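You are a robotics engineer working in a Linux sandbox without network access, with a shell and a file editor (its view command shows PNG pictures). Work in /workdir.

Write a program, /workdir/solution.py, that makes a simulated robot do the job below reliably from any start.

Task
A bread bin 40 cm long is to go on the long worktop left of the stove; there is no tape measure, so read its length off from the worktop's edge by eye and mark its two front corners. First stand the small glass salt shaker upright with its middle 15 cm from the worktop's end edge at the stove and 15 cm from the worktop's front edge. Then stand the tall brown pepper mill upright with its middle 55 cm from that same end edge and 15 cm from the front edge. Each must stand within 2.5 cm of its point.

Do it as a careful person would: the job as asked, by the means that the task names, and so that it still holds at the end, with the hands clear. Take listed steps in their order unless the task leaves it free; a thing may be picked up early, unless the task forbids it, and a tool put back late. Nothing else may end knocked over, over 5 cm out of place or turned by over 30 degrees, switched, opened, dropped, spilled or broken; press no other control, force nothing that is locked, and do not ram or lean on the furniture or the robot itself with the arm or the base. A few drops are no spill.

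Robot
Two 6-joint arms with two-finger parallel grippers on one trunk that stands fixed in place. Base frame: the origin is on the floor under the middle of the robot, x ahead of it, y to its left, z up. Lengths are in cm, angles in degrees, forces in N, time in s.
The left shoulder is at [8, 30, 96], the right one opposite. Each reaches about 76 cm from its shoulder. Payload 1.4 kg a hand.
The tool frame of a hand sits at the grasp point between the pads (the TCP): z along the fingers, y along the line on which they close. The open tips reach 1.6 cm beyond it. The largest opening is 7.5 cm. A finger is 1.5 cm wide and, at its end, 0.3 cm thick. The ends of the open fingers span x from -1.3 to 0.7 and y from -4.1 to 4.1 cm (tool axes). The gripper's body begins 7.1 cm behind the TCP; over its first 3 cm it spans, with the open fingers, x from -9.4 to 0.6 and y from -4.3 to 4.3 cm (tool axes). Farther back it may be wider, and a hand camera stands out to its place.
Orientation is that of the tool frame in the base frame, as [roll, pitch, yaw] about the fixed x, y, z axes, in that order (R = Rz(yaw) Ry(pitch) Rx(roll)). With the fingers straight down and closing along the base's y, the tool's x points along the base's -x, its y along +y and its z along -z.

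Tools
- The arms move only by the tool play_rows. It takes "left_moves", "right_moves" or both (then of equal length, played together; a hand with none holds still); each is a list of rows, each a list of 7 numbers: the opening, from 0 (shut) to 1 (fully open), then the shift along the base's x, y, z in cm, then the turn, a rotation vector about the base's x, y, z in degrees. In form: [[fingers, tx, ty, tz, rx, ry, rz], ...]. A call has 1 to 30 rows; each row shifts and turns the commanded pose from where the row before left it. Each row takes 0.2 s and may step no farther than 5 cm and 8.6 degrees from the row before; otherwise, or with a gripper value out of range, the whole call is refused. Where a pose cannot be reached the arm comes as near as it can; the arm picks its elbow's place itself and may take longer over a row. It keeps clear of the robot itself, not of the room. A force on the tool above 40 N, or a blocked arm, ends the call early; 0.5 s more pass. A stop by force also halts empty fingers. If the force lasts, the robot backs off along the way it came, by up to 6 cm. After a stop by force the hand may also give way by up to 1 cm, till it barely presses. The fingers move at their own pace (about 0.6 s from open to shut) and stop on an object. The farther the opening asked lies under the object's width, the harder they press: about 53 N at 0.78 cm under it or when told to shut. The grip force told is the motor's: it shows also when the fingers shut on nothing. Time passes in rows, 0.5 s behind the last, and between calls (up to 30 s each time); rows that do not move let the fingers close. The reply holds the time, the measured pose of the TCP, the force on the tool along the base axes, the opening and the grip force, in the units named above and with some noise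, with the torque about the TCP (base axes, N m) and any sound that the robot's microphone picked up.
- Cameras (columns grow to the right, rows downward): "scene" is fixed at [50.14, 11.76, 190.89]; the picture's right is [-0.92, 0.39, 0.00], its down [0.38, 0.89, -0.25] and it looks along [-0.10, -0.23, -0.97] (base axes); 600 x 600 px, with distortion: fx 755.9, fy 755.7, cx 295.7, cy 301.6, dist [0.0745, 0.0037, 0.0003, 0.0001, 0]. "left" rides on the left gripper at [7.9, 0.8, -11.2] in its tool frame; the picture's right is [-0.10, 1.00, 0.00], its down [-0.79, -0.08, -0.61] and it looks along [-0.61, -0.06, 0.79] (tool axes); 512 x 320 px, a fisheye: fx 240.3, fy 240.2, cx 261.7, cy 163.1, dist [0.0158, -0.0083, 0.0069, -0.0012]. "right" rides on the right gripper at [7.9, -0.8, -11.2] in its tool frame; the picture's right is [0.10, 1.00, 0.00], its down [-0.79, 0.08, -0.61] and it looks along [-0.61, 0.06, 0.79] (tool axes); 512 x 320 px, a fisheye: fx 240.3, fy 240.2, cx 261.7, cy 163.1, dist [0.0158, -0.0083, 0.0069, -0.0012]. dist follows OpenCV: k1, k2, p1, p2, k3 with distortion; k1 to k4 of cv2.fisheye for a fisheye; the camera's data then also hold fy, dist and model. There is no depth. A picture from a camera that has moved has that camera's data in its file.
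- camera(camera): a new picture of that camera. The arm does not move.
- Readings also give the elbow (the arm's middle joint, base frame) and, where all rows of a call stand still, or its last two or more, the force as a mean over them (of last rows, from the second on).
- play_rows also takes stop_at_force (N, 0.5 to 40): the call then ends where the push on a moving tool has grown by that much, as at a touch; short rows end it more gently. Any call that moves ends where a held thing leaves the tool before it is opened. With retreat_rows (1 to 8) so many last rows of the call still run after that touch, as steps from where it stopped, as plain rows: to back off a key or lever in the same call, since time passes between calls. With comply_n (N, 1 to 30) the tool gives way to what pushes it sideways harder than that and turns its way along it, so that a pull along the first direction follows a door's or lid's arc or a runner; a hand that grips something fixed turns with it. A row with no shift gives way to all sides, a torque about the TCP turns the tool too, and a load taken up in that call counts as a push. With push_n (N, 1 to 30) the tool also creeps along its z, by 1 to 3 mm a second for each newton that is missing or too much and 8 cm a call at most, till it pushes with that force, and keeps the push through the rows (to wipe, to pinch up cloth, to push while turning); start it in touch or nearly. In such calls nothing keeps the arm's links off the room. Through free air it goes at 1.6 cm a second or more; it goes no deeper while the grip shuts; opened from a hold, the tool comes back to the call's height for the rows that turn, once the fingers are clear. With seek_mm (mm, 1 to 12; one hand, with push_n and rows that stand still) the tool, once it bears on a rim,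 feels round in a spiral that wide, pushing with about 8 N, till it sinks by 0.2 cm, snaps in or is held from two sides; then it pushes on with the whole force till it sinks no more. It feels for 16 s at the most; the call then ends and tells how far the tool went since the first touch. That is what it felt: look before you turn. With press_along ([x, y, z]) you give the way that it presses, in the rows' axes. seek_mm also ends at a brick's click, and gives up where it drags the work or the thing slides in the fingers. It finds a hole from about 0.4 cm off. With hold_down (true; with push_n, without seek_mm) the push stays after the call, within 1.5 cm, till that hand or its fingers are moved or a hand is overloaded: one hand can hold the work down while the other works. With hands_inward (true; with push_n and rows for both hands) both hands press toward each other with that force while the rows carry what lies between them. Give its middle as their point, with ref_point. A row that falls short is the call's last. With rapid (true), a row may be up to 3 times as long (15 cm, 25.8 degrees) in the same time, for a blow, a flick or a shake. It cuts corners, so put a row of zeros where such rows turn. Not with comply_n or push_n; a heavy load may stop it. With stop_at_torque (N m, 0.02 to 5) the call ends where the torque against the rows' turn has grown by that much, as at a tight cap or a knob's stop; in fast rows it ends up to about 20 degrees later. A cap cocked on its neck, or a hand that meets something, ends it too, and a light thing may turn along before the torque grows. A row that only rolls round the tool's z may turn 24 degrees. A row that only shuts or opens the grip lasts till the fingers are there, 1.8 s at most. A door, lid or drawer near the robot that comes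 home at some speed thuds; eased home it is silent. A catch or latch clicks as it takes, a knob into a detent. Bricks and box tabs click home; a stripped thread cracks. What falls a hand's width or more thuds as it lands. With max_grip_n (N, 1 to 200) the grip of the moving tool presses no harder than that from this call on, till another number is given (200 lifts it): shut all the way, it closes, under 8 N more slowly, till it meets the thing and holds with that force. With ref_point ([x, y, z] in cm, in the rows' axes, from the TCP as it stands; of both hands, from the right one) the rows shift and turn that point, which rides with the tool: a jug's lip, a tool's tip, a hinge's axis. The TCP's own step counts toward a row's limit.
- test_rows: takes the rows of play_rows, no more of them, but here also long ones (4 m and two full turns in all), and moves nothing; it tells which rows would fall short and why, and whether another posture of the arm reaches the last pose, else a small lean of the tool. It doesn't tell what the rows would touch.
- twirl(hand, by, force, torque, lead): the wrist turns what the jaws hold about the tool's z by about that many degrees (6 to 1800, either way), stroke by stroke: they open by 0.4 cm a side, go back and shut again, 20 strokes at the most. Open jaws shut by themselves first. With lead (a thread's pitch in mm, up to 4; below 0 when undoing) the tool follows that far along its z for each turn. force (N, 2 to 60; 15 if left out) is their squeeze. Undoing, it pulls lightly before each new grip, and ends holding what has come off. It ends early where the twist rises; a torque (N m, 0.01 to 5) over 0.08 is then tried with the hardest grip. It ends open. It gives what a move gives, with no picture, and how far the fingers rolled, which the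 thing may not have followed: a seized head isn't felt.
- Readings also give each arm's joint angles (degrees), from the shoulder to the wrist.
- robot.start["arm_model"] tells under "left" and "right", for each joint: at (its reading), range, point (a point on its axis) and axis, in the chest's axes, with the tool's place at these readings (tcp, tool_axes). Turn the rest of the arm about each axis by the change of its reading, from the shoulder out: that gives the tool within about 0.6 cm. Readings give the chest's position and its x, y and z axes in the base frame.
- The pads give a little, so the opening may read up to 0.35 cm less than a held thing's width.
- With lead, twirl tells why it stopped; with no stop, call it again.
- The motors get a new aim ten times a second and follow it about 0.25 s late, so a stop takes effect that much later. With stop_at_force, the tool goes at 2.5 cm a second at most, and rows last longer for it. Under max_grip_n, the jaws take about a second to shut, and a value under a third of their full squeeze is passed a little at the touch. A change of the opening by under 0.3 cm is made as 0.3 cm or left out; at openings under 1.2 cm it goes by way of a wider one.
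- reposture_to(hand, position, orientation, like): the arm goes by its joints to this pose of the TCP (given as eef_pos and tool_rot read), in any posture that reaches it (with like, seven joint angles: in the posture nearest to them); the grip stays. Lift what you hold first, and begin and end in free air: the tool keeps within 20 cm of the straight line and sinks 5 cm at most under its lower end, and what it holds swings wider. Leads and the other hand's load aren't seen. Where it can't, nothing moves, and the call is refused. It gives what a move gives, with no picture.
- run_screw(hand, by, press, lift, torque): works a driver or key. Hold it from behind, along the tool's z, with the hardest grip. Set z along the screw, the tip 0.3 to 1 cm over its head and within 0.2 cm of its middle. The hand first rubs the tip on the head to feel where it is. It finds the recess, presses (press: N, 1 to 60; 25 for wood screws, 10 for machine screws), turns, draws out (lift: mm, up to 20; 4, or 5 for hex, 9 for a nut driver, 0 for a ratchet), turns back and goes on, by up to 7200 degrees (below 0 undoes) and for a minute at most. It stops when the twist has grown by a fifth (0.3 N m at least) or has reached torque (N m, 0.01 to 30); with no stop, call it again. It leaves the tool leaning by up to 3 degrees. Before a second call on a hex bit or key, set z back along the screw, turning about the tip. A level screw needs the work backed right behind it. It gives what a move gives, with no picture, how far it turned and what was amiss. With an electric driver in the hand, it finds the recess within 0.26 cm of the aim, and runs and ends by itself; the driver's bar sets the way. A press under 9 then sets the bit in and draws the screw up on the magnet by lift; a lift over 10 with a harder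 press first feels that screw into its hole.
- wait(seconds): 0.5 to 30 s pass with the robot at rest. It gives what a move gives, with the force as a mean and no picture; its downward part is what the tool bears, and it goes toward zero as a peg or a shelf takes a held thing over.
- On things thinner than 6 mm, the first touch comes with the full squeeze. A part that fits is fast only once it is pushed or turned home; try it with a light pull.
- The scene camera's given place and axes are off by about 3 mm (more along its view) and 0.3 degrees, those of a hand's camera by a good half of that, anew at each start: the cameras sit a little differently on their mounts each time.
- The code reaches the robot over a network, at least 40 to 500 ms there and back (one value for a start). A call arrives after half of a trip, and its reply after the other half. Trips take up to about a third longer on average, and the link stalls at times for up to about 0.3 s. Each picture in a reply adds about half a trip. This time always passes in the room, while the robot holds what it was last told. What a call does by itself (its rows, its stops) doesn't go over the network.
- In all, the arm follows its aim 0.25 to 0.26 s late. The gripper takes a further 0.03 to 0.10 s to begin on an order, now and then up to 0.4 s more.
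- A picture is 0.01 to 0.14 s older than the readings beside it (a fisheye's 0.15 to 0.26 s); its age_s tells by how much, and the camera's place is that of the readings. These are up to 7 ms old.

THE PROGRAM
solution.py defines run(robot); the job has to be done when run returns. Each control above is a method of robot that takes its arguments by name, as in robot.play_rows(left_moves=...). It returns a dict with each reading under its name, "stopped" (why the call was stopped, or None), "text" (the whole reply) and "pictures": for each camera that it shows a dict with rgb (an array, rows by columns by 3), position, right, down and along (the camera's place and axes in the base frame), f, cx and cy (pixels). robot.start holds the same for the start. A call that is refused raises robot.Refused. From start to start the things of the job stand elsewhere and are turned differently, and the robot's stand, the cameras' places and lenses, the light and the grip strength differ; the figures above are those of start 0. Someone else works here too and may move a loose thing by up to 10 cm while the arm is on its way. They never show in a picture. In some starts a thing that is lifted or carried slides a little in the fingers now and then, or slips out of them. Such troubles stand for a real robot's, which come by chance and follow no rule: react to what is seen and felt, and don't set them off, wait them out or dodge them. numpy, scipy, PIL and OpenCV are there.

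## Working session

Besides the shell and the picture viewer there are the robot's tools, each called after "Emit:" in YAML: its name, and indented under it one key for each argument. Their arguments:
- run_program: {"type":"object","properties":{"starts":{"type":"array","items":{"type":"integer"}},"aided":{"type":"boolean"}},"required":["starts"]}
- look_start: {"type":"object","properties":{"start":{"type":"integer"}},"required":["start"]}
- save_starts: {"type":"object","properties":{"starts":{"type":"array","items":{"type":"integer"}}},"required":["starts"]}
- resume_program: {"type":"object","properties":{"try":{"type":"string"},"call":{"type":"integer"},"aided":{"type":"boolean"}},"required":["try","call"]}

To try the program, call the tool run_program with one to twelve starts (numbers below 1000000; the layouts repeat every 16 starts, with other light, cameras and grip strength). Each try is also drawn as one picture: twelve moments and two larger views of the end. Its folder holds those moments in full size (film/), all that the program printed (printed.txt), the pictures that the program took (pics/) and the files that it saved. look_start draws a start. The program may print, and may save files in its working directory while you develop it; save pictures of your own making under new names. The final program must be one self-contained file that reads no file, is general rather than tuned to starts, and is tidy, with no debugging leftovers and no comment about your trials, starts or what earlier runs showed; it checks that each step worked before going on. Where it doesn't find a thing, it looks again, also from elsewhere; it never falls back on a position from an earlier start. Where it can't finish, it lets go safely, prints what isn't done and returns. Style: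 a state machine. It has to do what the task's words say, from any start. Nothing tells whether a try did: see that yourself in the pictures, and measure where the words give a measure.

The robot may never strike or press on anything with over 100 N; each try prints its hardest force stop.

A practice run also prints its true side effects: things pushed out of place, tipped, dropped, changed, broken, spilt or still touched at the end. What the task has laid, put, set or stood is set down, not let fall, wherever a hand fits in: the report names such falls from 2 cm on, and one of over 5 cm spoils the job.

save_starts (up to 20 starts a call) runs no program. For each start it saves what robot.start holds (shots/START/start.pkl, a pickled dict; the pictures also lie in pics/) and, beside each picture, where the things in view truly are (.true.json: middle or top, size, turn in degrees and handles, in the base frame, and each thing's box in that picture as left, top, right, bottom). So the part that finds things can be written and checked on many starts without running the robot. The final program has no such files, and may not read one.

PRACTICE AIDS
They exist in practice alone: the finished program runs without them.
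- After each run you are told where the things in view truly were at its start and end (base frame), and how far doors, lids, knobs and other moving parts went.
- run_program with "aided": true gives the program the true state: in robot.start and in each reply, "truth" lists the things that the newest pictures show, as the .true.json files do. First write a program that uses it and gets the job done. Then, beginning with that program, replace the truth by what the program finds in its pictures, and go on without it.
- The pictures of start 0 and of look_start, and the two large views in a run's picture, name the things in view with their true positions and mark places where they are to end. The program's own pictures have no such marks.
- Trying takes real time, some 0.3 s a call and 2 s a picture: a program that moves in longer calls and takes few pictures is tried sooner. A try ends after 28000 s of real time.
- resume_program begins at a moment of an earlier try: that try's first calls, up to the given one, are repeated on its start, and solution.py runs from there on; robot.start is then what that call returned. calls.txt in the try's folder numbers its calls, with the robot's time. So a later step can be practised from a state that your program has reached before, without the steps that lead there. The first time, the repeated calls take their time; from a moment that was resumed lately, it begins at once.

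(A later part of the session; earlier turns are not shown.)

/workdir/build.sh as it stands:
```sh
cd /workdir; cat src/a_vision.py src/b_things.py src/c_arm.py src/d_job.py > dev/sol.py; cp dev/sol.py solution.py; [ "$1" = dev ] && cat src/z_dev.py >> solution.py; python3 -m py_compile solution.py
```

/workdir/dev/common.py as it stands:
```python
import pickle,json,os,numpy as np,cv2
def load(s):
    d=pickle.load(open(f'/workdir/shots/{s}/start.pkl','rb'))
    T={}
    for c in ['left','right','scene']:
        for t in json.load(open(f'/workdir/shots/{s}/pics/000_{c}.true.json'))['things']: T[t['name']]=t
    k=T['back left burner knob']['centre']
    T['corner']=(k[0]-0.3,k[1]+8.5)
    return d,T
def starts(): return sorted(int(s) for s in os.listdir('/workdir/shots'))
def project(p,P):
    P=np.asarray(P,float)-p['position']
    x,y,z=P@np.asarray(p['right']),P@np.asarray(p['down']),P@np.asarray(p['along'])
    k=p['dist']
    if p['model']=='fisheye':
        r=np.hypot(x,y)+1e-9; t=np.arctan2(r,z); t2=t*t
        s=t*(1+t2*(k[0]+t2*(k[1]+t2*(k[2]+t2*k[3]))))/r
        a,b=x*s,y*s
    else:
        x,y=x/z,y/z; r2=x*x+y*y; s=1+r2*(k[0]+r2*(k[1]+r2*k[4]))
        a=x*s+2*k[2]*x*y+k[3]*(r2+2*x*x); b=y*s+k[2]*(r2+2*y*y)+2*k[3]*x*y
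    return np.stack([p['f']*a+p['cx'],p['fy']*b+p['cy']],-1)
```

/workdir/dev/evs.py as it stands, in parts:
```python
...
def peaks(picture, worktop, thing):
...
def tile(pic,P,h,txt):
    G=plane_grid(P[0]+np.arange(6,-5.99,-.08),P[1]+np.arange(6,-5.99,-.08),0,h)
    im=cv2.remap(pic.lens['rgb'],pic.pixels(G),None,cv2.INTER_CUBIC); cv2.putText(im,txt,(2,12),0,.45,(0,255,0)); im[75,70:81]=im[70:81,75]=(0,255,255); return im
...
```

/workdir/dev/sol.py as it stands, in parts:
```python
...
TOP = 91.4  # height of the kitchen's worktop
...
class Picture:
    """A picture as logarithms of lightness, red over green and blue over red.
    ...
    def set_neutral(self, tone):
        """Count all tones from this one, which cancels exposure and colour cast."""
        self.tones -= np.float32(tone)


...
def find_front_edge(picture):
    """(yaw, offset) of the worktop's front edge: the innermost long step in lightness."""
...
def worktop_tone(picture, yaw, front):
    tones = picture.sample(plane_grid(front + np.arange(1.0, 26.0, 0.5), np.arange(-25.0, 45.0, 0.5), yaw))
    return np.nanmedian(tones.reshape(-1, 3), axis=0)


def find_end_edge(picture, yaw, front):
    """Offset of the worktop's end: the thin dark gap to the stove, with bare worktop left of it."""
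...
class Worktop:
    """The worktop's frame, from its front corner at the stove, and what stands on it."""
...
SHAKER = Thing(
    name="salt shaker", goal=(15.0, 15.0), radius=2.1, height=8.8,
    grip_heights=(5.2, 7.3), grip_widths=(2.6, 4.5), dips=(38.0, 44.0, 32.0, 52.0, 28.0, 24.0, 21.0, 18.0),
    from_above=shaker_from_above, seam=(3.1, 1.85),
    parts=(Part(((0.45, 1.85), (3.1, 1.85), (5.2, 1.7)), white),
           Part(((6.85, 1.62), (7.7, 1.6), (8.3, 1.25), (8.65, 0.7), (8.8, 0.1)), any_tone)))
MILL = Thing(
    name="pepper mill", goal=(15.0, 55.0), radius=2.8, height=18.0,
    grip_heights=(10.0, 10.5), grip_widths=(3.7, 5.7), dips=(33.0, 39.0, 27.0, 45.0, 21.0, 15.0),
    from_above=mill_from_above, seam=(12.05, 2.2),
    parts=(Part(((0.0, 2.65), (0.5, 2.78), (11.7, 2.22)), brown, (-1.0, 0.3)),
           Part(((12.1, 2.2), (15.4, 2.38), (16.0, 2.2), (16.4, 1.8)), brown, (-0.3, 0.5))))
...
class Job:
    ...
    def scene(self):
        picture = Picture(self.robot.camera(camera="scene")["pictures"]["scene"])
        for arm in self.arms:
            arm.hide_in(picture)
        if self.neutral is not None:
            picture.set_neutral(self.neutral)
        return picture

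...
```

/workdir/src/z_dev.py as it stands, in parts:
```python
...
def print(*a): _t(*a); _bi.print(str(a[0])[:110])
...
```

View /workdir/runs/013_start60/film.png

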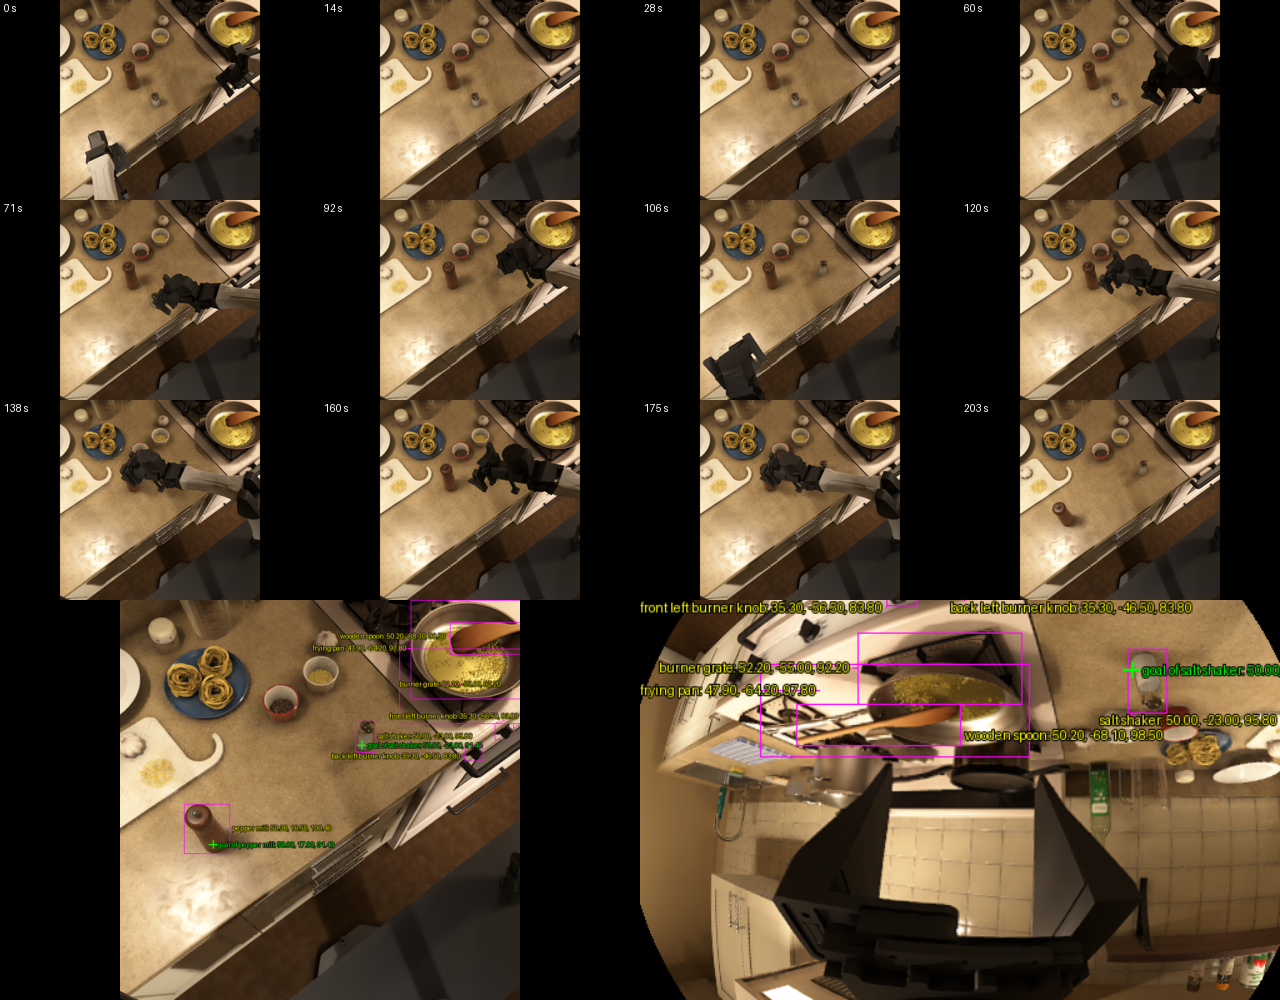

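Emit:
run_program:
  starts: [1000,1001,1002,1003,1004,1005,1006,1007,1008,1009,1010,1011]

```text
start 1000: the program ran to its end; ended at 104 s after 86 calls; force stops 0; side effects: none; picture: runs/014_start1000/film.png
truly, at the start (base frame, cm): salt shaker middle [58.8, -7.6, 95.8], turned 150.0 degrees; worktop top [82.0, 31.6, 91.4], turned -90.0 degrees; pepper mill middle [60.4, 9.1, 100.4], turned -53.0 degrees; back left burner knob middle [45.3, -46.5, 83.8], turned to 0.0 degrees (shut 0.0, open 165.0); front left burner knob middle [45.3, -56.5, 83.8], turned to 0.0 degrees (shut 0.0, open 165.0); burner grate middle [62.2, -55.0, 92.2], turned -90.0 degrees; frying pan middle [57.9, -64.2, 97.8], turned -118.0 degrees; garlic dish middle [79.5, -25.0, 93.7], turned -90.0 degrees; right base cupboard door middle [50.9, 42.1, 51.5], turned to 0.0 degrees (shut 0.0, open 108.0); chilli dish middle [78.5, -13.0, 93.7], turned -90.0 degrees; wooden spoon middle [60.2, -68.1, 98.5], turned -123.0 degrees; top drawer middle [75.2, -7.9, 78.5], slid to 0.0 (shut 0.0, open 57.5); chopping board middle [84.7, 21.0, 92.0], turned -87.0 degrees
truly, at the end (base frame, cm): salt shaker middle [60.8, -23.1, 95.8], turned 134.0 degrees; worktop top [82.0, 31.6, 91.4], turned -90.0 degrees; pepper mill middle [60.0, 16.2, 100.4], turned -46.0 degrees; back left burner knob middle [45.3, -46.5, 83.8], turned to 0.0 degrees (shut 0.0, open 165.0); front left burner knob middle [45.3, -56.5, 83.8], turned to 0.0 degrees (shut 0.0, open 165.0)
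truly, parts that move: back left burner knob turns from 0 (shut) to 165 (open) degrees: 0 at the start, 0 to 0 on the way, 0 at the end; front left burner knob turns from 0 (shut) to 165 (open) degrees: 0 at the start, 0 to 0 on the way, 0 at the end; right base cupboard door turns from 0 (shut) to 108 (open) degrees: 0 at the start, 0 to 0 on the way, 0 at the end; top drawer slides from 0 (shut) to 575 (open) mm: 0 at the start, 0 to 0 on the way, 0 at the end; second drawer slides from 0 (shut) to 575 (open) mm: 0 at the start, 0 to 0 on the way, 0 at the end
Done: the salt shaker stands 0.5 cm from its point.
Done: the pepper mill stands 0.5 cm from its point.

start 1001: the program ran to its end; ended at 112 s after 83 calls; force stops 0; side effects: none; picture: runs/014_start1001/film.png
truly, at the start (base frame, cm): salt shaker middle [50.2, -2.8, 95.8], turned 157.0 degrees; pepper mill middle [56.1, 14.3, 100.4], turned 145.0 degrees; back left burner knob middle [35.3, -36.5, 83.8], turned to 0.0 degrees (shut 0.0, open 165.0); front left burner knob middle [35.3, -46.5, 83.8], turned to 0.0 degrees (shut 0.0, open 165.0); burner grate middle [52.2, -45.0, 92.2], turned -90.0 degrees; frying pan middle [47.9, -54.2, 97.8], turned -118.0 degrees; oven knob middle [35.3, -66.7, 83.8], turned to 0.0 degrees (shut 0.0, open 265.0); wooden spoon middle [50.2, -58.1, 98.5], turned -123.0 degrees; right base cupboard door middle [40.9, 52.1, 51.5], turned to 0.0 degrees (shut 0.0, open 108.0)
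truly, at the end (base frame, cm): salt shaker middle [50.0, -12.7, 95.8], turned 147.0 degrees; worktop top [72.0, 41.6, 91.4], turned -90.0 degrees; pepper mill middle [49.7, 26.3, 100.4], turned 158.0 degrees; back left burner knob middle [35.3, -36.5, 83.8], turned to 0.0 degrees (shut 0.0, open 165.0); front left burner knob middle [35.3, -46.5, 83.8], turned to 0.0 degrees (shut 0.0, open 165.0); frying pan middle [47.9, -54.2, 97.8], turned -118.0 degrees; burner grate middle [52.2, -45.0, 92.2], turned -90.0 degrees; wooden spoon middle [50.2, -58.1, 98.5], turned -123.0 degrees; oven knob middle [35.3, -66.7, 83.8], turned to 0.0 degrees (shut 0.0, open 265.0)
truly, parts that move: back left burner knob turns from 0 (shut) to 165 (open) degrees: 0 at the start, 0 to 0 on the way, 0 at the end; front left burner knob turns from 0 (shut) to 165 (open) degrees: 0 at the start, 0 to 0 on the way, 0 at the end; oven knob turns from 0 (shut) to 265 (open) degrees: 0 at the start, 0 to 0 on the way, 0 at the end; right base cupboard door turns from 0 (shut) to 108 (open) degrees: 0 at the start, 0 to 0 on the way, 0 at the end; top drawer slides from 0 (shut) to 575 (open) mm: 0 at the start, 0 to 0 on the way, 0 at the end; second drawer slides from 0 (shut) to 575 (open) mm: 0 at the start, 0 to 0 on the way, 0 at the end
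Done: the salt shaker stands 0.1 cm from its point.
Done: the pepper mill stands 0.8 cm from its point.

start 1002: the program ran to its end; ended at 96 s after 82 calls; force stops 0; side effects: none; picture: runs/014_start1002/film.png
truly, at the start (base frame, cm): salt shaker middle [53.7, -1.9, 95.8], turned 159.0 degrees; worktop top [72.0, 41.6, 91.4], turned -90.0 degrees; pepper mill middle [53.4, 13.4, 100.4], turned 107.0 degrees; back left burner knob middle [35.3, -36.5, 83.8], turned to 0.0 degrees (shut 0.0, open 165.0); front left burner knob middle [35.3, -46.5, 83.8], turned to 0.0 degrees (shut 0.0, open 165.0); burner grate middle [52.2, -45.0, 92.2], turned -90.0 degrees; frying pan middle [47.9, -54.2, 97.8], turned -118.0 degrees; oven knob middle [35.3, -66.7, 83.8], turned to 0.0 degrees (shut 0.0, open 265.0); wooden spoon middle [50.2, -58.1, 98.5], turned -123.0 degrees; right base cupboard door middle [40.9, 52.1, 51.5], turned to 0.0 degrees (shut 0.0, open 108.0)
truly, at the end (base frame, cm): salt shaker middle [50.1, -13.0, 95.8], turned 149.0 degrees; worktop top [72.0, 41.6, 91.4], turned -90.0 degrees; pepper mill middle [49.4, 26.0, 100.4], turned 122.0 degrees; back left burner knob middle [35.3, -36.5, 83.8], turned to 0.0 degrees (shut 0.0, open 165.0); front left burner knob middle [35.3, -46.5, 83.8], turned to 0.0 degrees (shut 0.0, open 165.0); frying pan middle [47.9, -54.2, 97.8], turned -118.0 degrees; burner grate middle [52.2, -45.0, 92.2], turned -90.0 degrees; wooden spoon middle [50.2, -58.1, 98.5], turned -123.0 degrees
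truly, parts that move: back left burner knob turns from 0 (shut) to 165 (open) degrees: 0 at the start, 0 to 0 on the way, 0 at the end; front left burner knob turns from 0 (shut) to 165 (open) degrees: 0 at the start, 0 to 0 on the way, 0 at the end; oven knob turns from 0 (shut) to 265 (open) degrees: 0 at the start, 0 to 0 on the way, 0 at the end; right base cupboard door turns from 0 (shut) to 108 (open) degrees: 0 at the start, 0 to 0 on the way, 0 at the end; top drawer slides from 0 (shut) to 575 (open) mm: 0 at the start, 0 to 0 on the way, 0 at the end; second drawer slides from 0 (shut) to 575 (open) mm: 0 at the start, 0 to 0 on the way, 0 at the end
Done: the salt shaker stands 0.3 cm from its point.
Done: the pepper mill stands 1.0 cm from its point.

start 1003: the program ran to its end; ended at 109 s after 85 calls; force stops 0; side effects: none; picture: runs/014_start1003/film.png
truly, at the start (base frame, cm): salt shaker middle [53.3, -6.5, 95.8], turned -98.0 degrees; pepper mill middle [56.6, 13.4, 100.4], turned 155.0 degrees; back left burner knob middle [35.3, -46.5, 83.8], turned to 0.0 degrees (shut 0.0, open 165.0); front left burner knob middle [35.3, -56.5, 83.8], turned to 0.0 degrees (shut 0.0, open 165.0); burner grate middle [52.2, -55.0, 92.2], turned -90.0 degrees; frying pan middle [47.9, -64.2, 97.8], turned -118.0 degrees; wooden spoon middle [50.2, -68.1, 98.5], turned -123.0 degrees; right base cupboard door middle [40.9, 42.1, 51.5], turned to 0.0 degrees (shut 0.0, open 108.0); oven knob middle [35.3, -76.7, 83.8], turned to 0.0 degrees (shut 0.0, open 265.0); garlic dish middle [69.5, -25.0, 93.7], turned -90.0 degrees
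truly, at the end (base frame, cm): salt shaker middle [49.9, -22.7, 95.8], turned -115.0 degrees; worktop top [72.0, 31.6, 91.4], turned -90.0 degrees; pepper mill middle [49.8, 16.6, 100.4], turned 156.0 degrees; back left burner knob middle [35.3, -46.5, 83.8], turned to 0.0 degrees (shut 0.0, open 165.0); front left burner knob middle [35.3, -56.5, 83.8], turned to 0.0 degrees (shut 0.0, open 165.0); frying pan middle [47.9, -64.2, 97.8], turned -118.0 degrees; burner grate middle [52.2, -55.0, 92.2], turned -90.0 degrees; wooden spoon middle [50.2, -68.1, 98.5], turned -123.0 degrees
truly, parts that move: back left burner knob turns from 0 (shut) to 165 (open) degrees: 0 at the start, 0 to 0 on the way, 0 at the end; front left burner knob turns from 0 (shut) to 165 (open) degrees: 0 at the start, 0 to 0 on the way, 0 at the end; right base cupboard door turns from 0 (shut) to 108 (open) degrees: 0 at the start, 0 to 0 on the way, 0 at the end; oven knob turns from 0 (shut) to 265 (open) degrees: 0 at the start, 0 to 0 on the way, 0 at the end; top drawer slides from 0 (shut) to 575 (open) mm: 0 at the start, 0 to 0 on the way, 0 at the end; second drawer slides from 0 (shut) to 575 (open) mm: 0 at the start, 0 to 0 on the way, 0 at the end
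Done: the salt shaker stands 0.5 cm from its point.
Done: the pepper mill stands 0.2 cm from its point.

start 1004: the program ran to its end; ended at 146 s after 118 calls; force stops 0; side effects: none; picture: runs/014_start1004/film.png
truly, at the start (base frame, cm): salt shaker middle [44.9, -4.2, 95.8], turned 91.0 degrees; worktop top [72.0, 31.6, 91.4], turned -90.0 degrees; pepper mill middle [58.1, -1.3, 100.4], turned 157.0 degrees; back left burner knob middle [35.3, -46.5, 83.8], turned to 0.0 degrees (shut 0.0, open 165.0); front left burner knob middle [35.3, -56.5, 83.8], turned to 0.0 degrees (shut 0.0, open 165.0); burner grate middle [52.2, -55.0, 92.2], turned -90.0 degrees; frying pan middle [47.9, -64.2, 97.8], turned -118.0 degrees; wooden spoon middle [50.2, -68.1, 98.5], turned -123.0 degrees; oven knob middle [35.3, -76.7, 83.8], turned to 0.0 degrees (shut 0.0, open 265.0); right base cupboard door middle [40.9, 42.1, 51.5], turned to 0.0 degrees (shut 0.0, open 108.0); garlic dish middle [69.5, -25.0, 93.7], turned -90.0 degrees; chopping board middle [74.7, 21.0, 92.0], turned -87.0 degrees
truly, at the end (base frame, cm): salt shaker middle [50.3, -23.5, 95.8], turned 67.0 degrees; worktop top [72.0, 31.6, 91.4], turned -90.0 degrees; pepper mill middle [50.1, 16.7, 100.4], turned 172.0 degrees; back left burner knob middle [35.3, -46.5, 83.8], turned to 0.0 degrees (shut 0.0, open 165.0); front left burner knob middle [35.3, -56.5, 83.8], turned to 0.0 degrees (shut 0.0, open 165.0); frying pan middle [47.9, -64.2, 97.8], turned -118.0 degrees; burner grate middle [52.2, -55.0, 92.2], turned -90.0 degrees; wooden spoon middle [50.2, -68.1, 98.5], turned -123.0 degrees
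truly, parts that move: back left burner knob turns from 0 (shut) to 165 (open) degrees: 0 at the start, 0 to 0 on the way, 0 at the end; front left burner knob turns from 0 (shut) to 165 (open) degrees: 0 at the start, 0 to 0 on the way, 0 at the end; oven knob turns from 0 (shut) to 265 (open) degrees: 0 at the start, 0 to 0 on the way, 0 at the end; right base cupboard door turns from 0 (shut) to 108 (open) degrees: 0 at the start, 0 to 0 on the way, 0 at the end; top drawer slides from 0 (shut) to 575 (open) mm: 0 at the start, 0 to 0 on the way, 0 at the end; second drawer slides from 0 (shut) to 575 (open) mm: 0 at the start, 0 to 0 on the way, 0 at the end
Done: the salt shaker stands 0.3 cm from its point.
Done: the pepper mill stands 0.4 cm from its point.

start 1005: the program ran to its end; ended at 197 s after 146 calls; force stops 0; side effects: none; picture: runs/014_start1005/film.png
truly, at the start (base frame, cm): salt shaker middle [53.7, -6.6, 95.8], turned 171.0 degrees; pepper mill middle [58.6, 9.3, 100.4], turned 155.0 degrees; back left burner knob middle [45.3, -46.5, 83.8], turned to 0.0 degrees (shut 0.0, open 165.0); front left burner knob middle [45.3, -56.5, 83.8], turned to 0.0 degrees (shut 0.0, open 165.0); burner grate middle [62.2, -55.0, 92.2], turned -90.0 degrees; frying pan middle [57.9, -64.2, 97.8], turned -118.0 degrees; garlic dish middle [79.5, -25.0, 93.7], turned -90.0 degrees; right base cupboard door middle [50.9, 42.1, 51.5], turned to 0.0 degrees (shut 0.0, open 108.0); chilli dish middle [78.5, -13.0, 93.7], turned -90.0 degrees; wooden spoon middle [60.2, -68.1, 98.5], turned -123.0 degrees; top drawer middle [75.2, -7.9, 78.5], slid to 0.0 (shut 0.0, open 57.5); chopping board middle [84.7, 21.0, 92.0], turned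 -87.0 degrees
truly, at the end (base frame, cm): salt shaker middle [60.6, -22.9, 95.8], turned 154.0 degrees; worktop top [82.0, 31.6, 91.4], turned -90.0 degrees; pepper mill middle [60.2, 16.5, 100.4], turned 162.0 degrees; back left burner knob middle [45.3, -46.5, 83.8], turned to 0.0 degrees (shut 0.0, open 165.0); front left burner knob middle [45.3, -56.5, 83.8], turned to 0.0 degrees (shut 0.0, open 165.0)
truly, parts that move: back left burner knob turns from 0 (shut) to 165 (open) degrees: 0 at the start, 0 to 0 on the way, 0 at the end; front left burner knob turns from 0 (shut) to 165 (open) degrees: 0 at the start, 0 to 0 on the way, 0 at the end; right base cupboard door turns from 0 (shut) to 108 (open) degrees: 0 at the start, 0 to 0 on the way, 0 at the end; top drawer slides from 0 (shut) to 575 (open) mm: 0 at the start, 0 to 0 on the way, 0 at the end; second drawer slides from 0 (shut) to 575 (open) mm: 0 at the start, 0 to 0 on the way, 0 at the end
Done: the salt shaker stands 0.5 cm from its point.
Done: the pepper mill stands 0.4 cm from its point.

start 1006: the program ran to its end; ended at 318 s after 203 calls; force stops 0; side effects: none; picture: runs/014_start1006/film.png
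truly, at the start (base frame, cm): salt shaker middle [44.2, -2.1, 95.8], turned -93.0 degrees; worktop top [72.0, 31.6, 91.4], turned -90.0 degrees; pepper mill middle [51.3, 0.8, 100.4], turned -159.0 degrees; back left burner knob middle [35.3, -46.5, 83.8], turned to 0.0 degrees (shut 0.0, open 165.0); front left burner knob middle [35.3, -56.5, 83.8], turned to 0.0 degrees (shut 0.0, open 165.0); burner grate middle [52.2, -55.0, 92.2], turned -90.0 degrees; frying pan middle [47.9, -64.2, 97.8], turned -118.0 degrees; wooden spoon middle [50.2, -68.1, 98.5], turned -123.0 degrees; oven knob middle [35.3, -76.7, 83.8], turned to 0.0 degrees (shut 0.0, open 265.0); right base cupboard door middle [40.9, 42.1, 51.5], turned to 0.0 degrees (shut 0.0, open 108.0); garlic dish middle [69.5, -25.0, 93.7], turned -90.0 degrees; chopping board middle [74.7, 21.0, 92.0], turned -87.0 degrees
truly, at the end (base frame, cm): salt shaker middle [49.7, -23.0, 95.8], turned -105.0 degrees; worktop top [72.0, 31.6, 91.4], turned -90.0 degrees; pepper mill middle [50.1, 16.4, 100.4], turned -142.0 degrees; back left burner knob middle [35.3, -46.5, 83.8], turned to 0.0 degrees (shut 0.0, open 165.0); front left burner knob middle [35.3, -56.5, 83.8], turned to 0.0 degrees (shut 0.0, open 165.0); frying pan middle [47.9, -64.2, 97.8], turned -118.0 degrees; burner grate middle [52.2, -55.0, 92.2], turned -90.0 degrees
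truly, parts that move: back left burner knob turns from 0 (shut) to 165 (open) degrees: 0 at the start, 0 to 0 on the way, 0 at the end; front left burner knob turns from 0 (shut) to 165 (open) degrees: 0 at the start, 0 to 0 on the way, 0 at the end; oven knob turns from 0 (shut) to 265 (open) degrees: 0 at the start, 0 to 0 on the way, 0 at the end; right base cupboard door turns from 0 (shut) to 108 (open) degrees: 0 at the start, 0 to 0 on the way, 0 at the end; top drawer slides from 0 (shut) to 575 (open) mm: 0 at the start, 0 to 0 on the way, 0 at the end; second drawer slides from 0 (shut) to 575 (open) mm: 0 at the start, 0 to 0 on the way, 0 at the end
Done: the salt shaker stands 0.1 cm from its point.
Done: the pepper mill stands 0.7 cm from its point.

start 1007: the program ran to its end; ended at 109 s after 83 calls; force stops 0; side effects: none; picture: runs/014_start1007/film.png
truly, at the start (base frame, cm): salt shaker middle [51.0, -0.5, 95.8], turned 11.0 degrees; worktop top [72.0, 36.6, 91.4], turned -90.0 degrees; pepper mill middle [58.5, 21.6, 100.4], turned -90.0 degrees; back left burner knob middle [35.3, -41.5, 83.8], turned to 0.0 degrees (shut 0.0, open 165.0); front left burner knob middle [35.3, -51.5, 83.8], turned to 0.0 degrees (shut 0.0, open 165.0); burner grate middle [52.2, -50.0, 92.2], turned -90.0 degrees; frying pan middle [47.9, -59.2, 97.8], turned -118.0 degrees; wooden spoon middle [50.2, -63.1, 98.5], turned -123.0 degrees; oven knob middle [35.3, -71.7, 83.8], turned to 0.0 degrees (shut 0.0, open 265.0); right base cupboard door middle [40.9, 47.1, 51.5], turned to 0.0 degrees (shut 0.0, open 108.0); garlic dish middle [69.5, -20.0, 93.7], turned -90.0 degrees
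truly, at the end (base frame, cm): salt shaker middle [50.3, -18.2, 95.8], turned -7.0 degrees; worktop top [72.0, 36.6, 91.4], turned -90.0 degrees; pepper mill middle [49.1, 22.0, 100.4], turned -88.0 degrees; back left burner knob middle [35.3, -41.5, 83.8], turned to 0.0 degrees (shut 0.0, open 165.0); front left burner knob middle [35.3, -51.5, 83.8], turned to 0.0 degrees (shut 0.0, open 165.0); frying pan middle [47.9, -59.2, 97.8], turned -118.0 degrees; burner grate middle [52.2, -50.0, 92.2], turned -90.0 degrees; wooden spoon middle [50.2, -63.1, 98.5], turned -123.0 degrees
truly, parts that move: back left burner knob turns from 0 (shut) to 165 (open) degrees: 0 at the start, 0 to 0 on the way, 0 at the end; front left burner knob turns from 0 (shut) to 165 (open) degrees: 0 at the start, 0 to 0 on the way, 0 at the end; oven knob turns from 0 (shut) to 265 (open) degrees: 0 at the start, 0 to 0 on the way, 0 at the end; right base cupboard door turns from 0 (shut) to 108 (open) degrees: 0 at the start, 0 to 0 on the way, 0 at the end; top drawer slides from 0 (shut) to 575 (open) mm: 0 at the start, 0 to 0 on the way, 0 at the end; second drawer slides from 0 (shut) to 575 (open) mm: 0 at the start, 0 to 0 on the way, 0 at the end
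Done: the salt shaker stands 0.0 cm from its point.
Done: the pepper mill stands 0.9 cm from its point.

start 1008: the program ran to its end; ended at 123 s after 88 calls; force stops 0; side effects: none; picture: runs/014_start1008/film.png
truly, at the start (base frame, cm): salt shaker middle [54.7, -0.2, 95.8], turned 176.0 degrees; pepper mill middle [63.3, 8.3, 100.4], turned -48.0 degrees; back left burner knob middle [40.3, -51.5, 83.8], turned to 0.0 degrees (shut 0.0, open 165.0); front left burner knob middle [40.3, -61.5, 83.8], turned to 0.0 degrees (shut 0.0, open 165.0); burner grate middle [57.2, -60.0, 92.2], turned -90.0 degrees; right base cupboard door middle [45.9, 37.1, 51.5], turned to 0.0 degrees (shut 0.0, open 108.0); frying pan middle [52.9, -69.2, 97.8], turned -118.0 degrees; garlic dish middle [74.5, -30.0, 93.7], turned -90.0 degrees; top drawer middle [70.2, -12.9, 78.5], slid to 0.0 (shut 0.0, open 57.5)
truly, at the end (base frame, cm): salt shaker middle [55.7, -28.5, 95.8], turned 147.0 degrees; worktop top [77.0, 26.6, 91.4], turned -90.0 degrees; pepper mill middle [55.2, 11.5, 100.4], turned -48.0 degrees; back left burner knob middle [40.3, -51.5, 83.8], turned to 0.0 degrees (shut 0.0, open 165.0); front left burner knob middle [40.3, -61.5, 83.8], turned to 0.0 degrees (shut 0.0, open 165.0)
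truly, parts that move: back left burner knob turns from 0 (shut) to 165 (open) degrees: 0 at the start, 0 to 0 on the way, 0 at the end; front left burner knob turns from 0 (shut) to 165 (open) degrees: 0 at the start, 0 to 0 on the way, 0 at the end; right base cupboard door turns from 0 (shut) to 108 (open) degrees: 0 at the start, 0 to 0 on the way, 0 at the end; top drawer slides from 0 (shut) to 575 (open) mm: 0 at the start, 0 to 0 on the way, 0 at the end; second drawer slides from 0 (shut) to 575 (open) mm: 0 at the start, 0 to 0 on the way, 0 at the end; timer dial turns from 0 (shut) to 355 (open) degrees: 0 at the start, 0 to 0 on the way, 0 at the end
Done: the salt shaker stands 0.3 cm from its point.
Done: the pepper mill stands 0.2 cm from its point.

start 1009: the program ran to its end; ended at 105 s after 82 calls; force stops 0; side effects: none; picture: runs/014_start1009/film.png
truly, at the start (base frame, cm): salt shaker middle [56.9, -1.8, 95.8], turned 58.0 degrees; worktop top [72.0, 31.6, 91.4], turned -90.0 degrees; pepper mill middle [50.1, 9.8, 100.4], turned 107.0 degrees; back left burner knob middle [35.3, -46.5, 83.8], turned to 0.0 degrees (shut 0.0, open 165.0); front left burner knob middle [35.3, -56.5, 83.8], turned to 0.0 degrees (shut 0.0, open 165.0); burner grate middle [52.2, -55.0, 92.2], turned -90.0 degrees; frying pan middle [47.9, -64.2, 97.8], turned -118.0 degrees; wooden spoon middle [50.2, -68.1, 98.5], turned -123.0 degrees; right base cupboard door middle [40.9, 42.1, 51.5], turned to 0.0 degrees (shut 0.0, open 108.0); oven knob middle [35.3, -76.7, 83.8], turned to 0.0 degrees (shut 0.0, open 265.0); garlic dish middle [69.5, -25.0, 93.7], turned -90.0 degrees
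truly, at the end (base frame, cm): salt shaker middle [50.2, -23.2, 95.8], turned 40.0 degrees; worktop top [72.0, 31.6, 91.4], turned -90.0 degrees; pepper mill middle [49.9, 16.6, 100.4], turned 115.0 degrees; back left burner knob middle [35.3, -46.5, 83.8], turned to 0.0 degrees (shut 0.0, open 165.0); front left burner knob middle [35.3, -56.5, 83.8], turned to 0.0 degrees (shut 0.0, open 165.0); frying pan middle [47.9, -64.2, 97.8], turned -118.0 degrees; burner grate middle [52.2, -55.0, 92.2], turned -90.0 degrees; wooden spoon middle [50.2, -68.1, 98.5], turned -123.0 degrees
truly, parts that move: back left burner knob turns from 0 (shut) to 165 (open) degrees: 0 at the start, 0 to 0 on the way, 0 at the end; front left burner knob turns from 0 (shut) to 165 (open) degrees: 0 at the start, 0 to 0 on the way, 0 at the end; right base cupboard door turns from 0 (shut) to 108 (open) degrees: 0 at the start, 0 to 0 on the way, 0 at the end; oven knob turns from 0 (shut) to 265 (open) degrees: 0 at the start, 0 to 0 on the way, 0 at the end; top drawer slides from 0 (shut) to 575 (open) mm: 0 at the start, 0 to 0 on the way, 0 at the end; second drawer slides from 0 (shut) to 575 (open) mm: 0 at the start, 0 to 0 on the way, 0 at the end; timer dial turns from 0 (shut) to 355 (open) degrees: 0 at the start, 0 to 0 on the way, 0 at the end
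Done: the salt shaker stands 0.2 cm from its point.
Done: the pepper mill stands 0.3 cm from its point.

start 1010: the program ran to its end; ended at 112 s after 81 calls; force stops 0; side effects: none; picture: runs/014_start1010/film.png
truly, at the start (base frame, cm): salt shaker middle [46.7, -9.6, 95.8], turned -171.0 degrees; worktop top [72.0, 36.6, 91.4], turned -90.0 degrees; pepper mill middle [46.4, 10.8, 100.4], turned 6.0 degrees; back left burner knob middle [35.3, -41.5, 83.8], turned to 0.0 degrees (shut 0.0, open 165.0); front left burner knob middle [35.3, -51.5, 83.8], turned to 0.0 degrees (shut 0.0, open 165.0); burner grate middle [52.2, -50.0, 92.2], turned -90.0 degrees; frying pan middle [47.9, -59.2, 97.8], turned -118.0 degrees; wooden spoon middle [50.2, -63.1, 98.5], turned -123.0 degrees; oven knob middle [35.3, -71.7, 83.8], turned to 0.0 degrees (shut 0.0, open 265.0); right base cupboard door middle [40.9, 47.1, 51.5], turned to 0.0 degrees (shut 0.0, open 108.0); garlic dish middle [69.5, -20.0, 93.7], turned -90.0 degrees
truly, at the end (base frame, cm): salt shaker middle [50.0, -17.3, 95.8], turned 178.0 degrees; worktop top [72.0, 36.6, 91.4], turned -90.0 degrees; pepper mill middle [50.0, 21.4, 100.4], turned 21.0 degrees; back left burner knob middle [35.3, -41.5, 83.8], turned to 0.0 degrees (shut 0.0, open 165.0); front left burner knob middle [35.3, -51.5, 83.8], turned to 0.0 degrees (shut 0.0, open 165.0); frying pan middle [47.9, -59.2, 97.8], turned -118.0 degrees; burner grate middle [52.2, -50.0, 92.2], turned -90.0 degrees; wooden spoon middle [50.2, -63.1, 98.5], turned -123.0 degrees
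truly, parts that move: back left burner knob turns from 0 (shut) to 165 (open) degrees: 0 at the start, 0 to 0 on the way, 0 at the end; front left burner knob turns from 0 (shut) to 165 (open) degrees: 0 at the start, 0 to 0 on the way, 0 at the end; oven knob turns from 0 (shut) to 265 (open) degrees: 0 at the start, 0 to 0 on the way, 0 at the end; right base cupboard door turns from 0 (shut) to 108 (open) degrees: 0 at the start, 0 to 0 on the way, 0 at the end; top drawer slides from 0 (shut) to 575 (open) mm: 0 at the start, 0 to 0 on the way, 0 at the end; second drawer slides from 0 (shut) to 575 (open) mm: 0 at the start, 0 to 0 on the way, 0 at the end
Done: the salt shaker stands 0.9 cm from its point.
Done: the pepper mill stands 0.8 cm from its point.

start 1011: the program ran to its end; ended at 103 s after 89 calls; force stops 0; side effects: none; picture: runs/014_start1011/film.png
truly, at the start (base frame, cm): salt shaker middle [71.3, -9.3, 95.8], turned 0.0 degrees; worktop top [77.0, 26.6, 91.4], turned -90.0 degrees; pepper mill middle [62.8, 14.2, 100.4], turned -40.0 degrees; back left burner knob middle [40.3, -51.5, 83.8], turned to 0.0 degrees (shut 0.0, open 165.0); front left burner knob middle [40.3, -61.5, 83.8], turned to 0.0 degrees (shut 0.0, open 165.0); burner grate middle [57.2, -60.0, 92.2], turned -90.0 degrees; right base cupboard door middle [45.9, 37.1, 51.5], turned to 0.0 degrees (shut 0.0, open 108.0); frying pan middle [52.9, -69.2, 97.8], turned -118.0 degrees; garlic dish middle [74.5, -30.0, 93.7], turned -90.0 degrees; top drawer middle [70.2, -12.9, 78.5], slid to 0.0 (shut 0.0, open 57.5); chilli dish middle [73.5, -18.0, 93.7], turned -90.0 degrees
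truly, at the end (base frame, cm): salt shaker middle [55.3, -27.8, 95.8], turned -15.0 degrees; worktop top [77.0, 26.6, 91.4], turned -90.0 degrees; pepper mill middle [55.1, 12.2, 100.4], turned -45.0 degrees; back left burner knob middle [40.3, -51.5, 83.8], turned to 0.0 degrees (shut 0.0, open 165.0)
truly, parts that move: back left burner knob turns from 0 (shut) to 165 (open) degrees: 0 at the start, 0 to 0 on the way, 0 at the end; front left burner knob turns from 0 (shut) to 165 (open) degrees: 0 at the start, 0 to 0 on the way, 0 at the end; right base cupboard door turns from 0 (shut) to 108 (open) degrees: 0 at the start, 0 to 0 on the way, 0 at the end; top drawer slides from 0 (shut) to 575 (open) mm: 0 at the start, 0 to 0 on the way, 0 at the end; second drawer slides from 0 (shut) to 575 (open) mm: 0 at the start, 0 to 0 on the way, 0 at the end; timer dial turns from 0 (shut) to 355 (open) degrees: 0 at the start, 0 to 0 on the way, 0 at the end
Done: the salt shaker stands 0.6 cm from its point.
Done: the pepper mill stands 0.4 cm from its point.
```

View /workdir/runs/014_start1006/film.png

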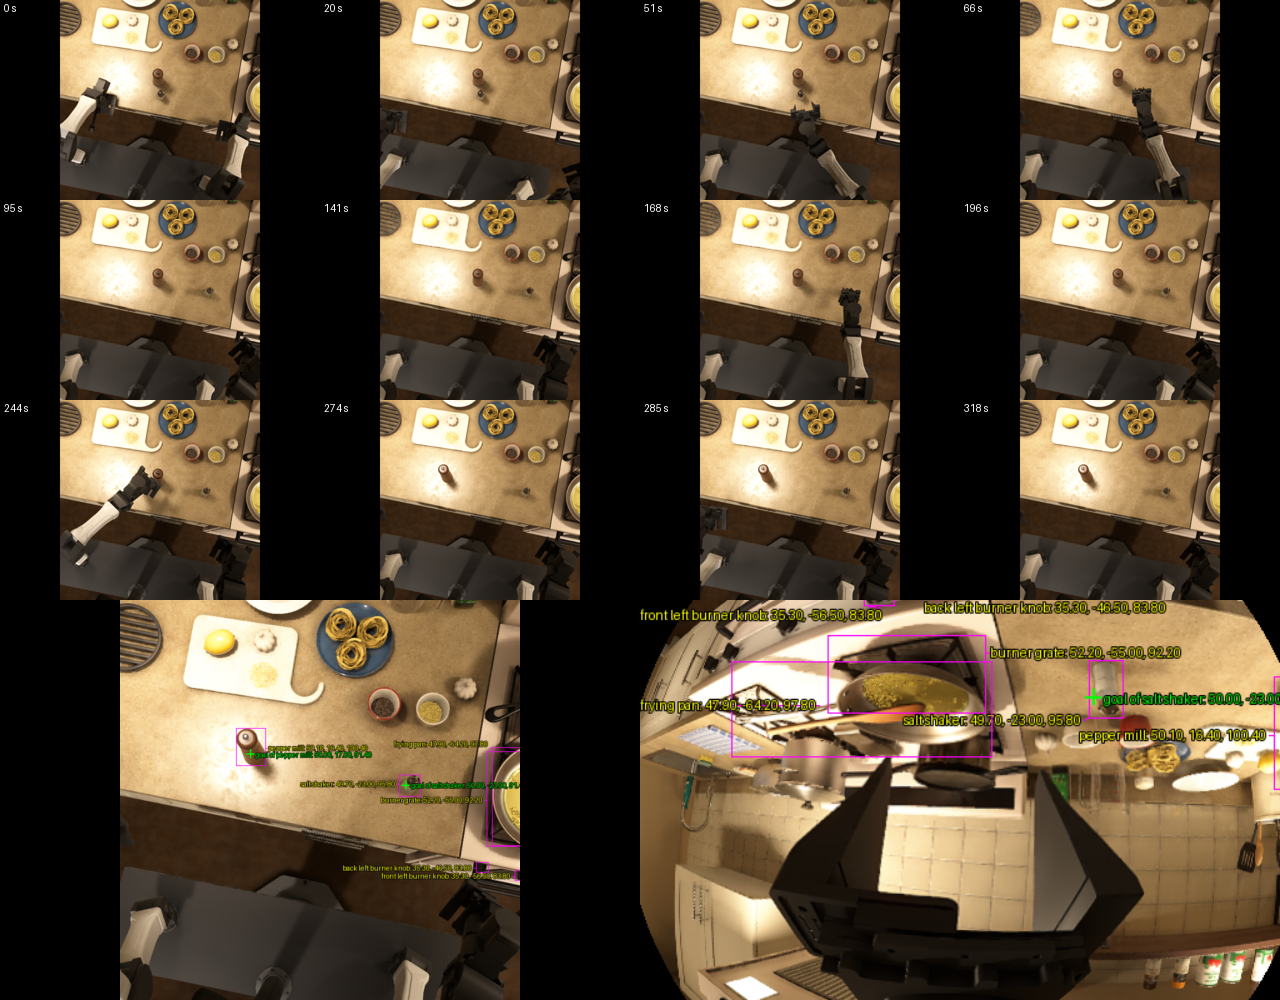

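```bash
cd /workdir && cp solution.py dev/clean_v1.py && for s in 1004 1005 1006; do awk '{printf "%s", substr($4,1,1)}' runs/014_start$s/calls.txt; echo; done; sh build.sh dev
```

```text
ppppccccttpccpccpccppccppppcpcppppppppppppppppppcttpccpccpccpccpcpcpppppppppppcttpccpccpccppccppcpcppppppppppppppppppc
ppppccccttpccpccpccppccppcpcpppppppppppppcttpccpccpccppccpcpcppppppppppppcttpccpccpccppccpcpcppppppppppppppcttpccpccpccppccppcpcpppppppppppppppppc
ppppccccppcppcppcppcpcpttpccpcpccpccppccppcpcpppppppppppppppppppcppcppcppcppcpcppcppcpttpccpcpccpccppccpcpcppppppppppppppcppcppcppcppcpcppcppcpttpccpccppccpccpcpcpppppppppppppppppppcppcppcppcppcpcppcppcp
```

```bash
cd /workdir && cp dev/clean_v1.py solution.py && ls runs/014_start1006/pics | tr '\n' ' ' | cut -c1-600; echo; cat dev/evs.py; cat runs/014_start1006/pics/$(ls runs/014_start1006/pics | grep scene.json | head -1) | tr -d ' \n' | cut -c1-400
```

```text
000_left.json 000_left.png 000_right.json 000_right.png 000_scene.json 000_scene.png 006_scene.json 006_scene.png 007_left.json 007_left.png 008_right.json 008_right.png 009_scene.json 009_scene.png 012_scene.json 012_scene.png 015_scene.json 015_scene.png 018_scene.json 018_scene.png 021_scene.json 021_scene.png 023_left.json 023_left.png 030_right.json 030_right.png 031_scene.json 031_scene.png 033_right.json 033_right.png 035_right.json 035_right.png 036_scene.json 036_scene.png 038_right.json 038_right.png 039_scene.json 039_scene.png 042_right.json 042_right.png 043_scene.json 043_scene.p

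from common import *
import sol,sys
from sol import *
from fits import sheet
from multiprocessing import Pool
cv2.setNumThreads(1)
class Rb: pass
def peaks(picture, worktop, thing):
    feet = worktop.grid(0.4)[4:112, 4:]
    likeness = np.concatenate([thing.from_above(picture, rows.reshape(-1, 3)) for rows in np.array_split(feet, 9)]).reshape(feet.shape[:2])
    pk = np.argwhere(likeness == ndimage.maximum_filter(likeness, 13)); out=[]
    for peak in sorted(map(tuple, pk), key=lambda p: -likeness[p])[:5]:
        near = feet[peak] + lattice(span(0.7, 0.1), span(0.7, 0.1), [0.0]).reshape(-1, 3)
        v = thing.from_above(picture, near)
        if v.max()>1e-3: out.append((v.max(),np.average(near, axis=0, weights=v.astype(float) ** 4)))
    return sorted(out,key=lambda o:-o[0])
def tile(pic,P,h,txt):
    G=plane_grid(P[0]+np.arange(6,-5.99,-.08),P[1]+np.arange(6,-5.99,-.08),0,h)
    im=cv2.remap(pic.lens['rgb'],pic.pixels(G),None,cv2.INTER_CUBIC); cv2.putText(im,txt,(2,12),0,.45,(0,255,0)); im[75,70:81]=im[70:81,75]=(0,255,255); return im
def one(s):
    d,T=load(s); r=Rb(); r.start=d; pic=Picture(d['pictures']['scene'])
    for a in ('left','right'): Arm(r,a).hide_in(pic)
    yaw,f=find_front_edge(pic); pic.set_neutral(worktop_tone(pic,yaw,f)); e=find_end_edge(pic,yaw,f)
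    W=Worktop(yaw,f,T['corner'][1]); out=[(s,yaw,f-T['corner'][0],np.nan if e is None else (turn(yaw)@[f,e,0])[1]-T['corner'][1])]
    for t in (MILL,SHAKER):
        c=np.array([*T[t.name]['centre'][:2],TOP]); o=peaks(pic,W,t)
        g=([q for q in o if level_distance(q[1],c)<2.5]+[(0,c)])[0]; b=([q for q in o if level_distance(q[1],c)>=2.5]+[(0,c)])[0]
        h=t.height-1.2
        vis=np.isfinite(ring_tones(pic,c[None],h,[2.5])).mean()
        out.append((s,g[0] if vis>.9 else np.nan,*(g[1]-c)[:2],b[0],tile(pic,g[1],h,f'{s} {g[0]:.2f}'),tile(pic,b[1],h,f'{s} BAD {b[0]:.2f}')))
        pic.hide(t.hull(g[1],.15))
    return out
if __name__=='__main__':
    R=Pool(2).map(one,starts()); np.set_printoptions(precision=2,suppress=True,linewidth=150); tiles=[]
    E=np.array([r[0] for r in R]); print(np.nanpercentile(E,[0,5,50,95,100],axis=0)[:,1:].T,'no end',E[np.isnan(E[:,3]),0].astype(int),'far',E[abs(E[:,3])>1.6])
    for k in (1,2):
        A=np.array([r[k][:5] for r in R],float); print(np.nanpercentile(A,[0,2,10,50,90,98,100],axis=0)[:,1:].T,'hidden',A[np.isnan(A[:,1]),0])
        tiles+=[R[i][k][5] for i in np.argsort(A[:,1])[:12]]+[R[i][k][6] for i in np.argsort(-A[:,4])[:12]]
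    D=np.array([np.subtract(r[2][2:4],r[1][2:4]) for r in R]); print('salt-mill',D.mean(0),D.std(0),abs(D).max(0))
    sheet(tiles,12)
{"position":[21.89,-5.77,223.36],"right":[0.1995,-0.9799,0.0],"down":[-0.969,-0.1973,-0.1488],"along":[0.1458,0.0297,-0.9889],"f":801.7,"cx":295.7,"cy":301.6,"fy":801.5,"dist":[0.0745,0.0037,0.0003,0.0001,0],"model":"radial","age_s":0.072}
```

```bash
cd /workdir/dev && cat common.py | head -30; cat > t20.py <<'E'
from evs import *
import json
from PIL import Image
def lp(path):
    d=json.load(open(path+'.json')); d['rgb']=np.array(Image.open(path+'.png').convert('RGB')); return Picture(d)
pic=lp('../runs/014_start1006/pics/009_scene')
yaw,f=find_front_edge(pic); n=worktop_tone(pic,yaw,f); pic.set_neutral(n); e=find_end_edge(pic,yaw,f); W=Worktop(yaw,f,e); print(yaw,f,e,n)
tiles=[]
import glob
last=sorted(glob.glob('../runs/014_start1006/pics/*scene.png'))[-1][:-4]
for name,truth in (('../runs/014_start1006/pics/009_scene',[(51.3,.8),(44.2,-2.1)]),(last,[(50.1,16.4),(49.7,-23)])):
    pic=lp(name); pic.set_neutral(n)
    for t,c in zip((MILL,SHAKER),truth):
        print(t.name,[(round(float(l),2),np.round(p[:2],1).tolist()) for l,p in peaks(pic,W,t)])
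        tiles.append(cv2.resize(tile(pic,[*c,TOP],t.height-1.2,t.name),None,fx=2,fy=2))
Image.fromarray(np.hstack(tiles)).save('m0.png')
E
python3 t20.py
```

```text
import pickle,json,os,numpy as np,cv2
def load(s):
    d=pickle.load(open(f'/workdir/shots/{s}/start.pkl','rb'))
    T={}
    for c in ['left','right','scene']:
        for t in json.load(open(f'/workdir/shots/{s}/pics/000_{c}.true.json'))['things']: T[t['name']]=t
    k=T['back left burner knob']['centre']
    T['corner']=(k[0]-0.3,k[1]+8.5)
    return d,T
def starts(): return sorted(int(s) for s in os.listdir('/workdir/shots'))
def project(p,P):
    P=np.asarray(P,float)-p['position']
    x,y,z=P@np.asarray(p['right']),P@np.asarray(p['down']),P@np.asarray(p['along'])
    k=p['dist']
    if p['model']=='fisheye':
        r=np.hypot(x,y)+1e-9; t=np.arctan2(r,z); t2=t*t
        s=t*(1+t2*(k[0]+t2*(k[1]+t2*(k[2]+t2*k[3]))))/r
        a,b=x*s,y*s
    else:
        x,y=x/z,y/z; r2=x*x+y*y; s=1+r2*(k[0]+r2*(k[1]+r2*k[4]))
        a=x*s+2*k[2]*x*y+k[3]*(r2+2*x*x); b=y*s+k[2]*(r2+2*y*y)+2*k[3]*x*y
    return np.stack([p['f']*a+p['cx'],p['fy']*b+p['cy']],-1)
0.0 34.70000000000021 -38.25000000000236 [ 5.4162874   0.07213125 -0.38243625]
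pepper mill [(1.0, [50.9, 0.5]), (0.46, [73.2, -3.5]), (0.18, [79.0, -0.1]), (0.11, [64.8, -14.3]), (0.08, [64.6, -10.9])]
salt shaker [(0.09, [62.9, 48.4]), (0.08, [72.7, -3.5]), (0.07, [71.6, 26.4]), (0.04, [72.9, 44.2]), (0.03, [76.6, 47.1])]
pepper mill [(1.0, [49.7, 16.1]), (0.47, [73.2, -3.5]), (0.21, [79.0, -0.1]), (0.12, [64.9, -14.2]), (0.09, [64.9, -11.0])]
salt shaker [(0.14, [73.0, -4.2]), (0.08, [62.9, 48.3]), (0.06, [71.6, 26.4]), (0.04, [72.9, 44.3]), (0.03, [76.6, 47.0])]
```

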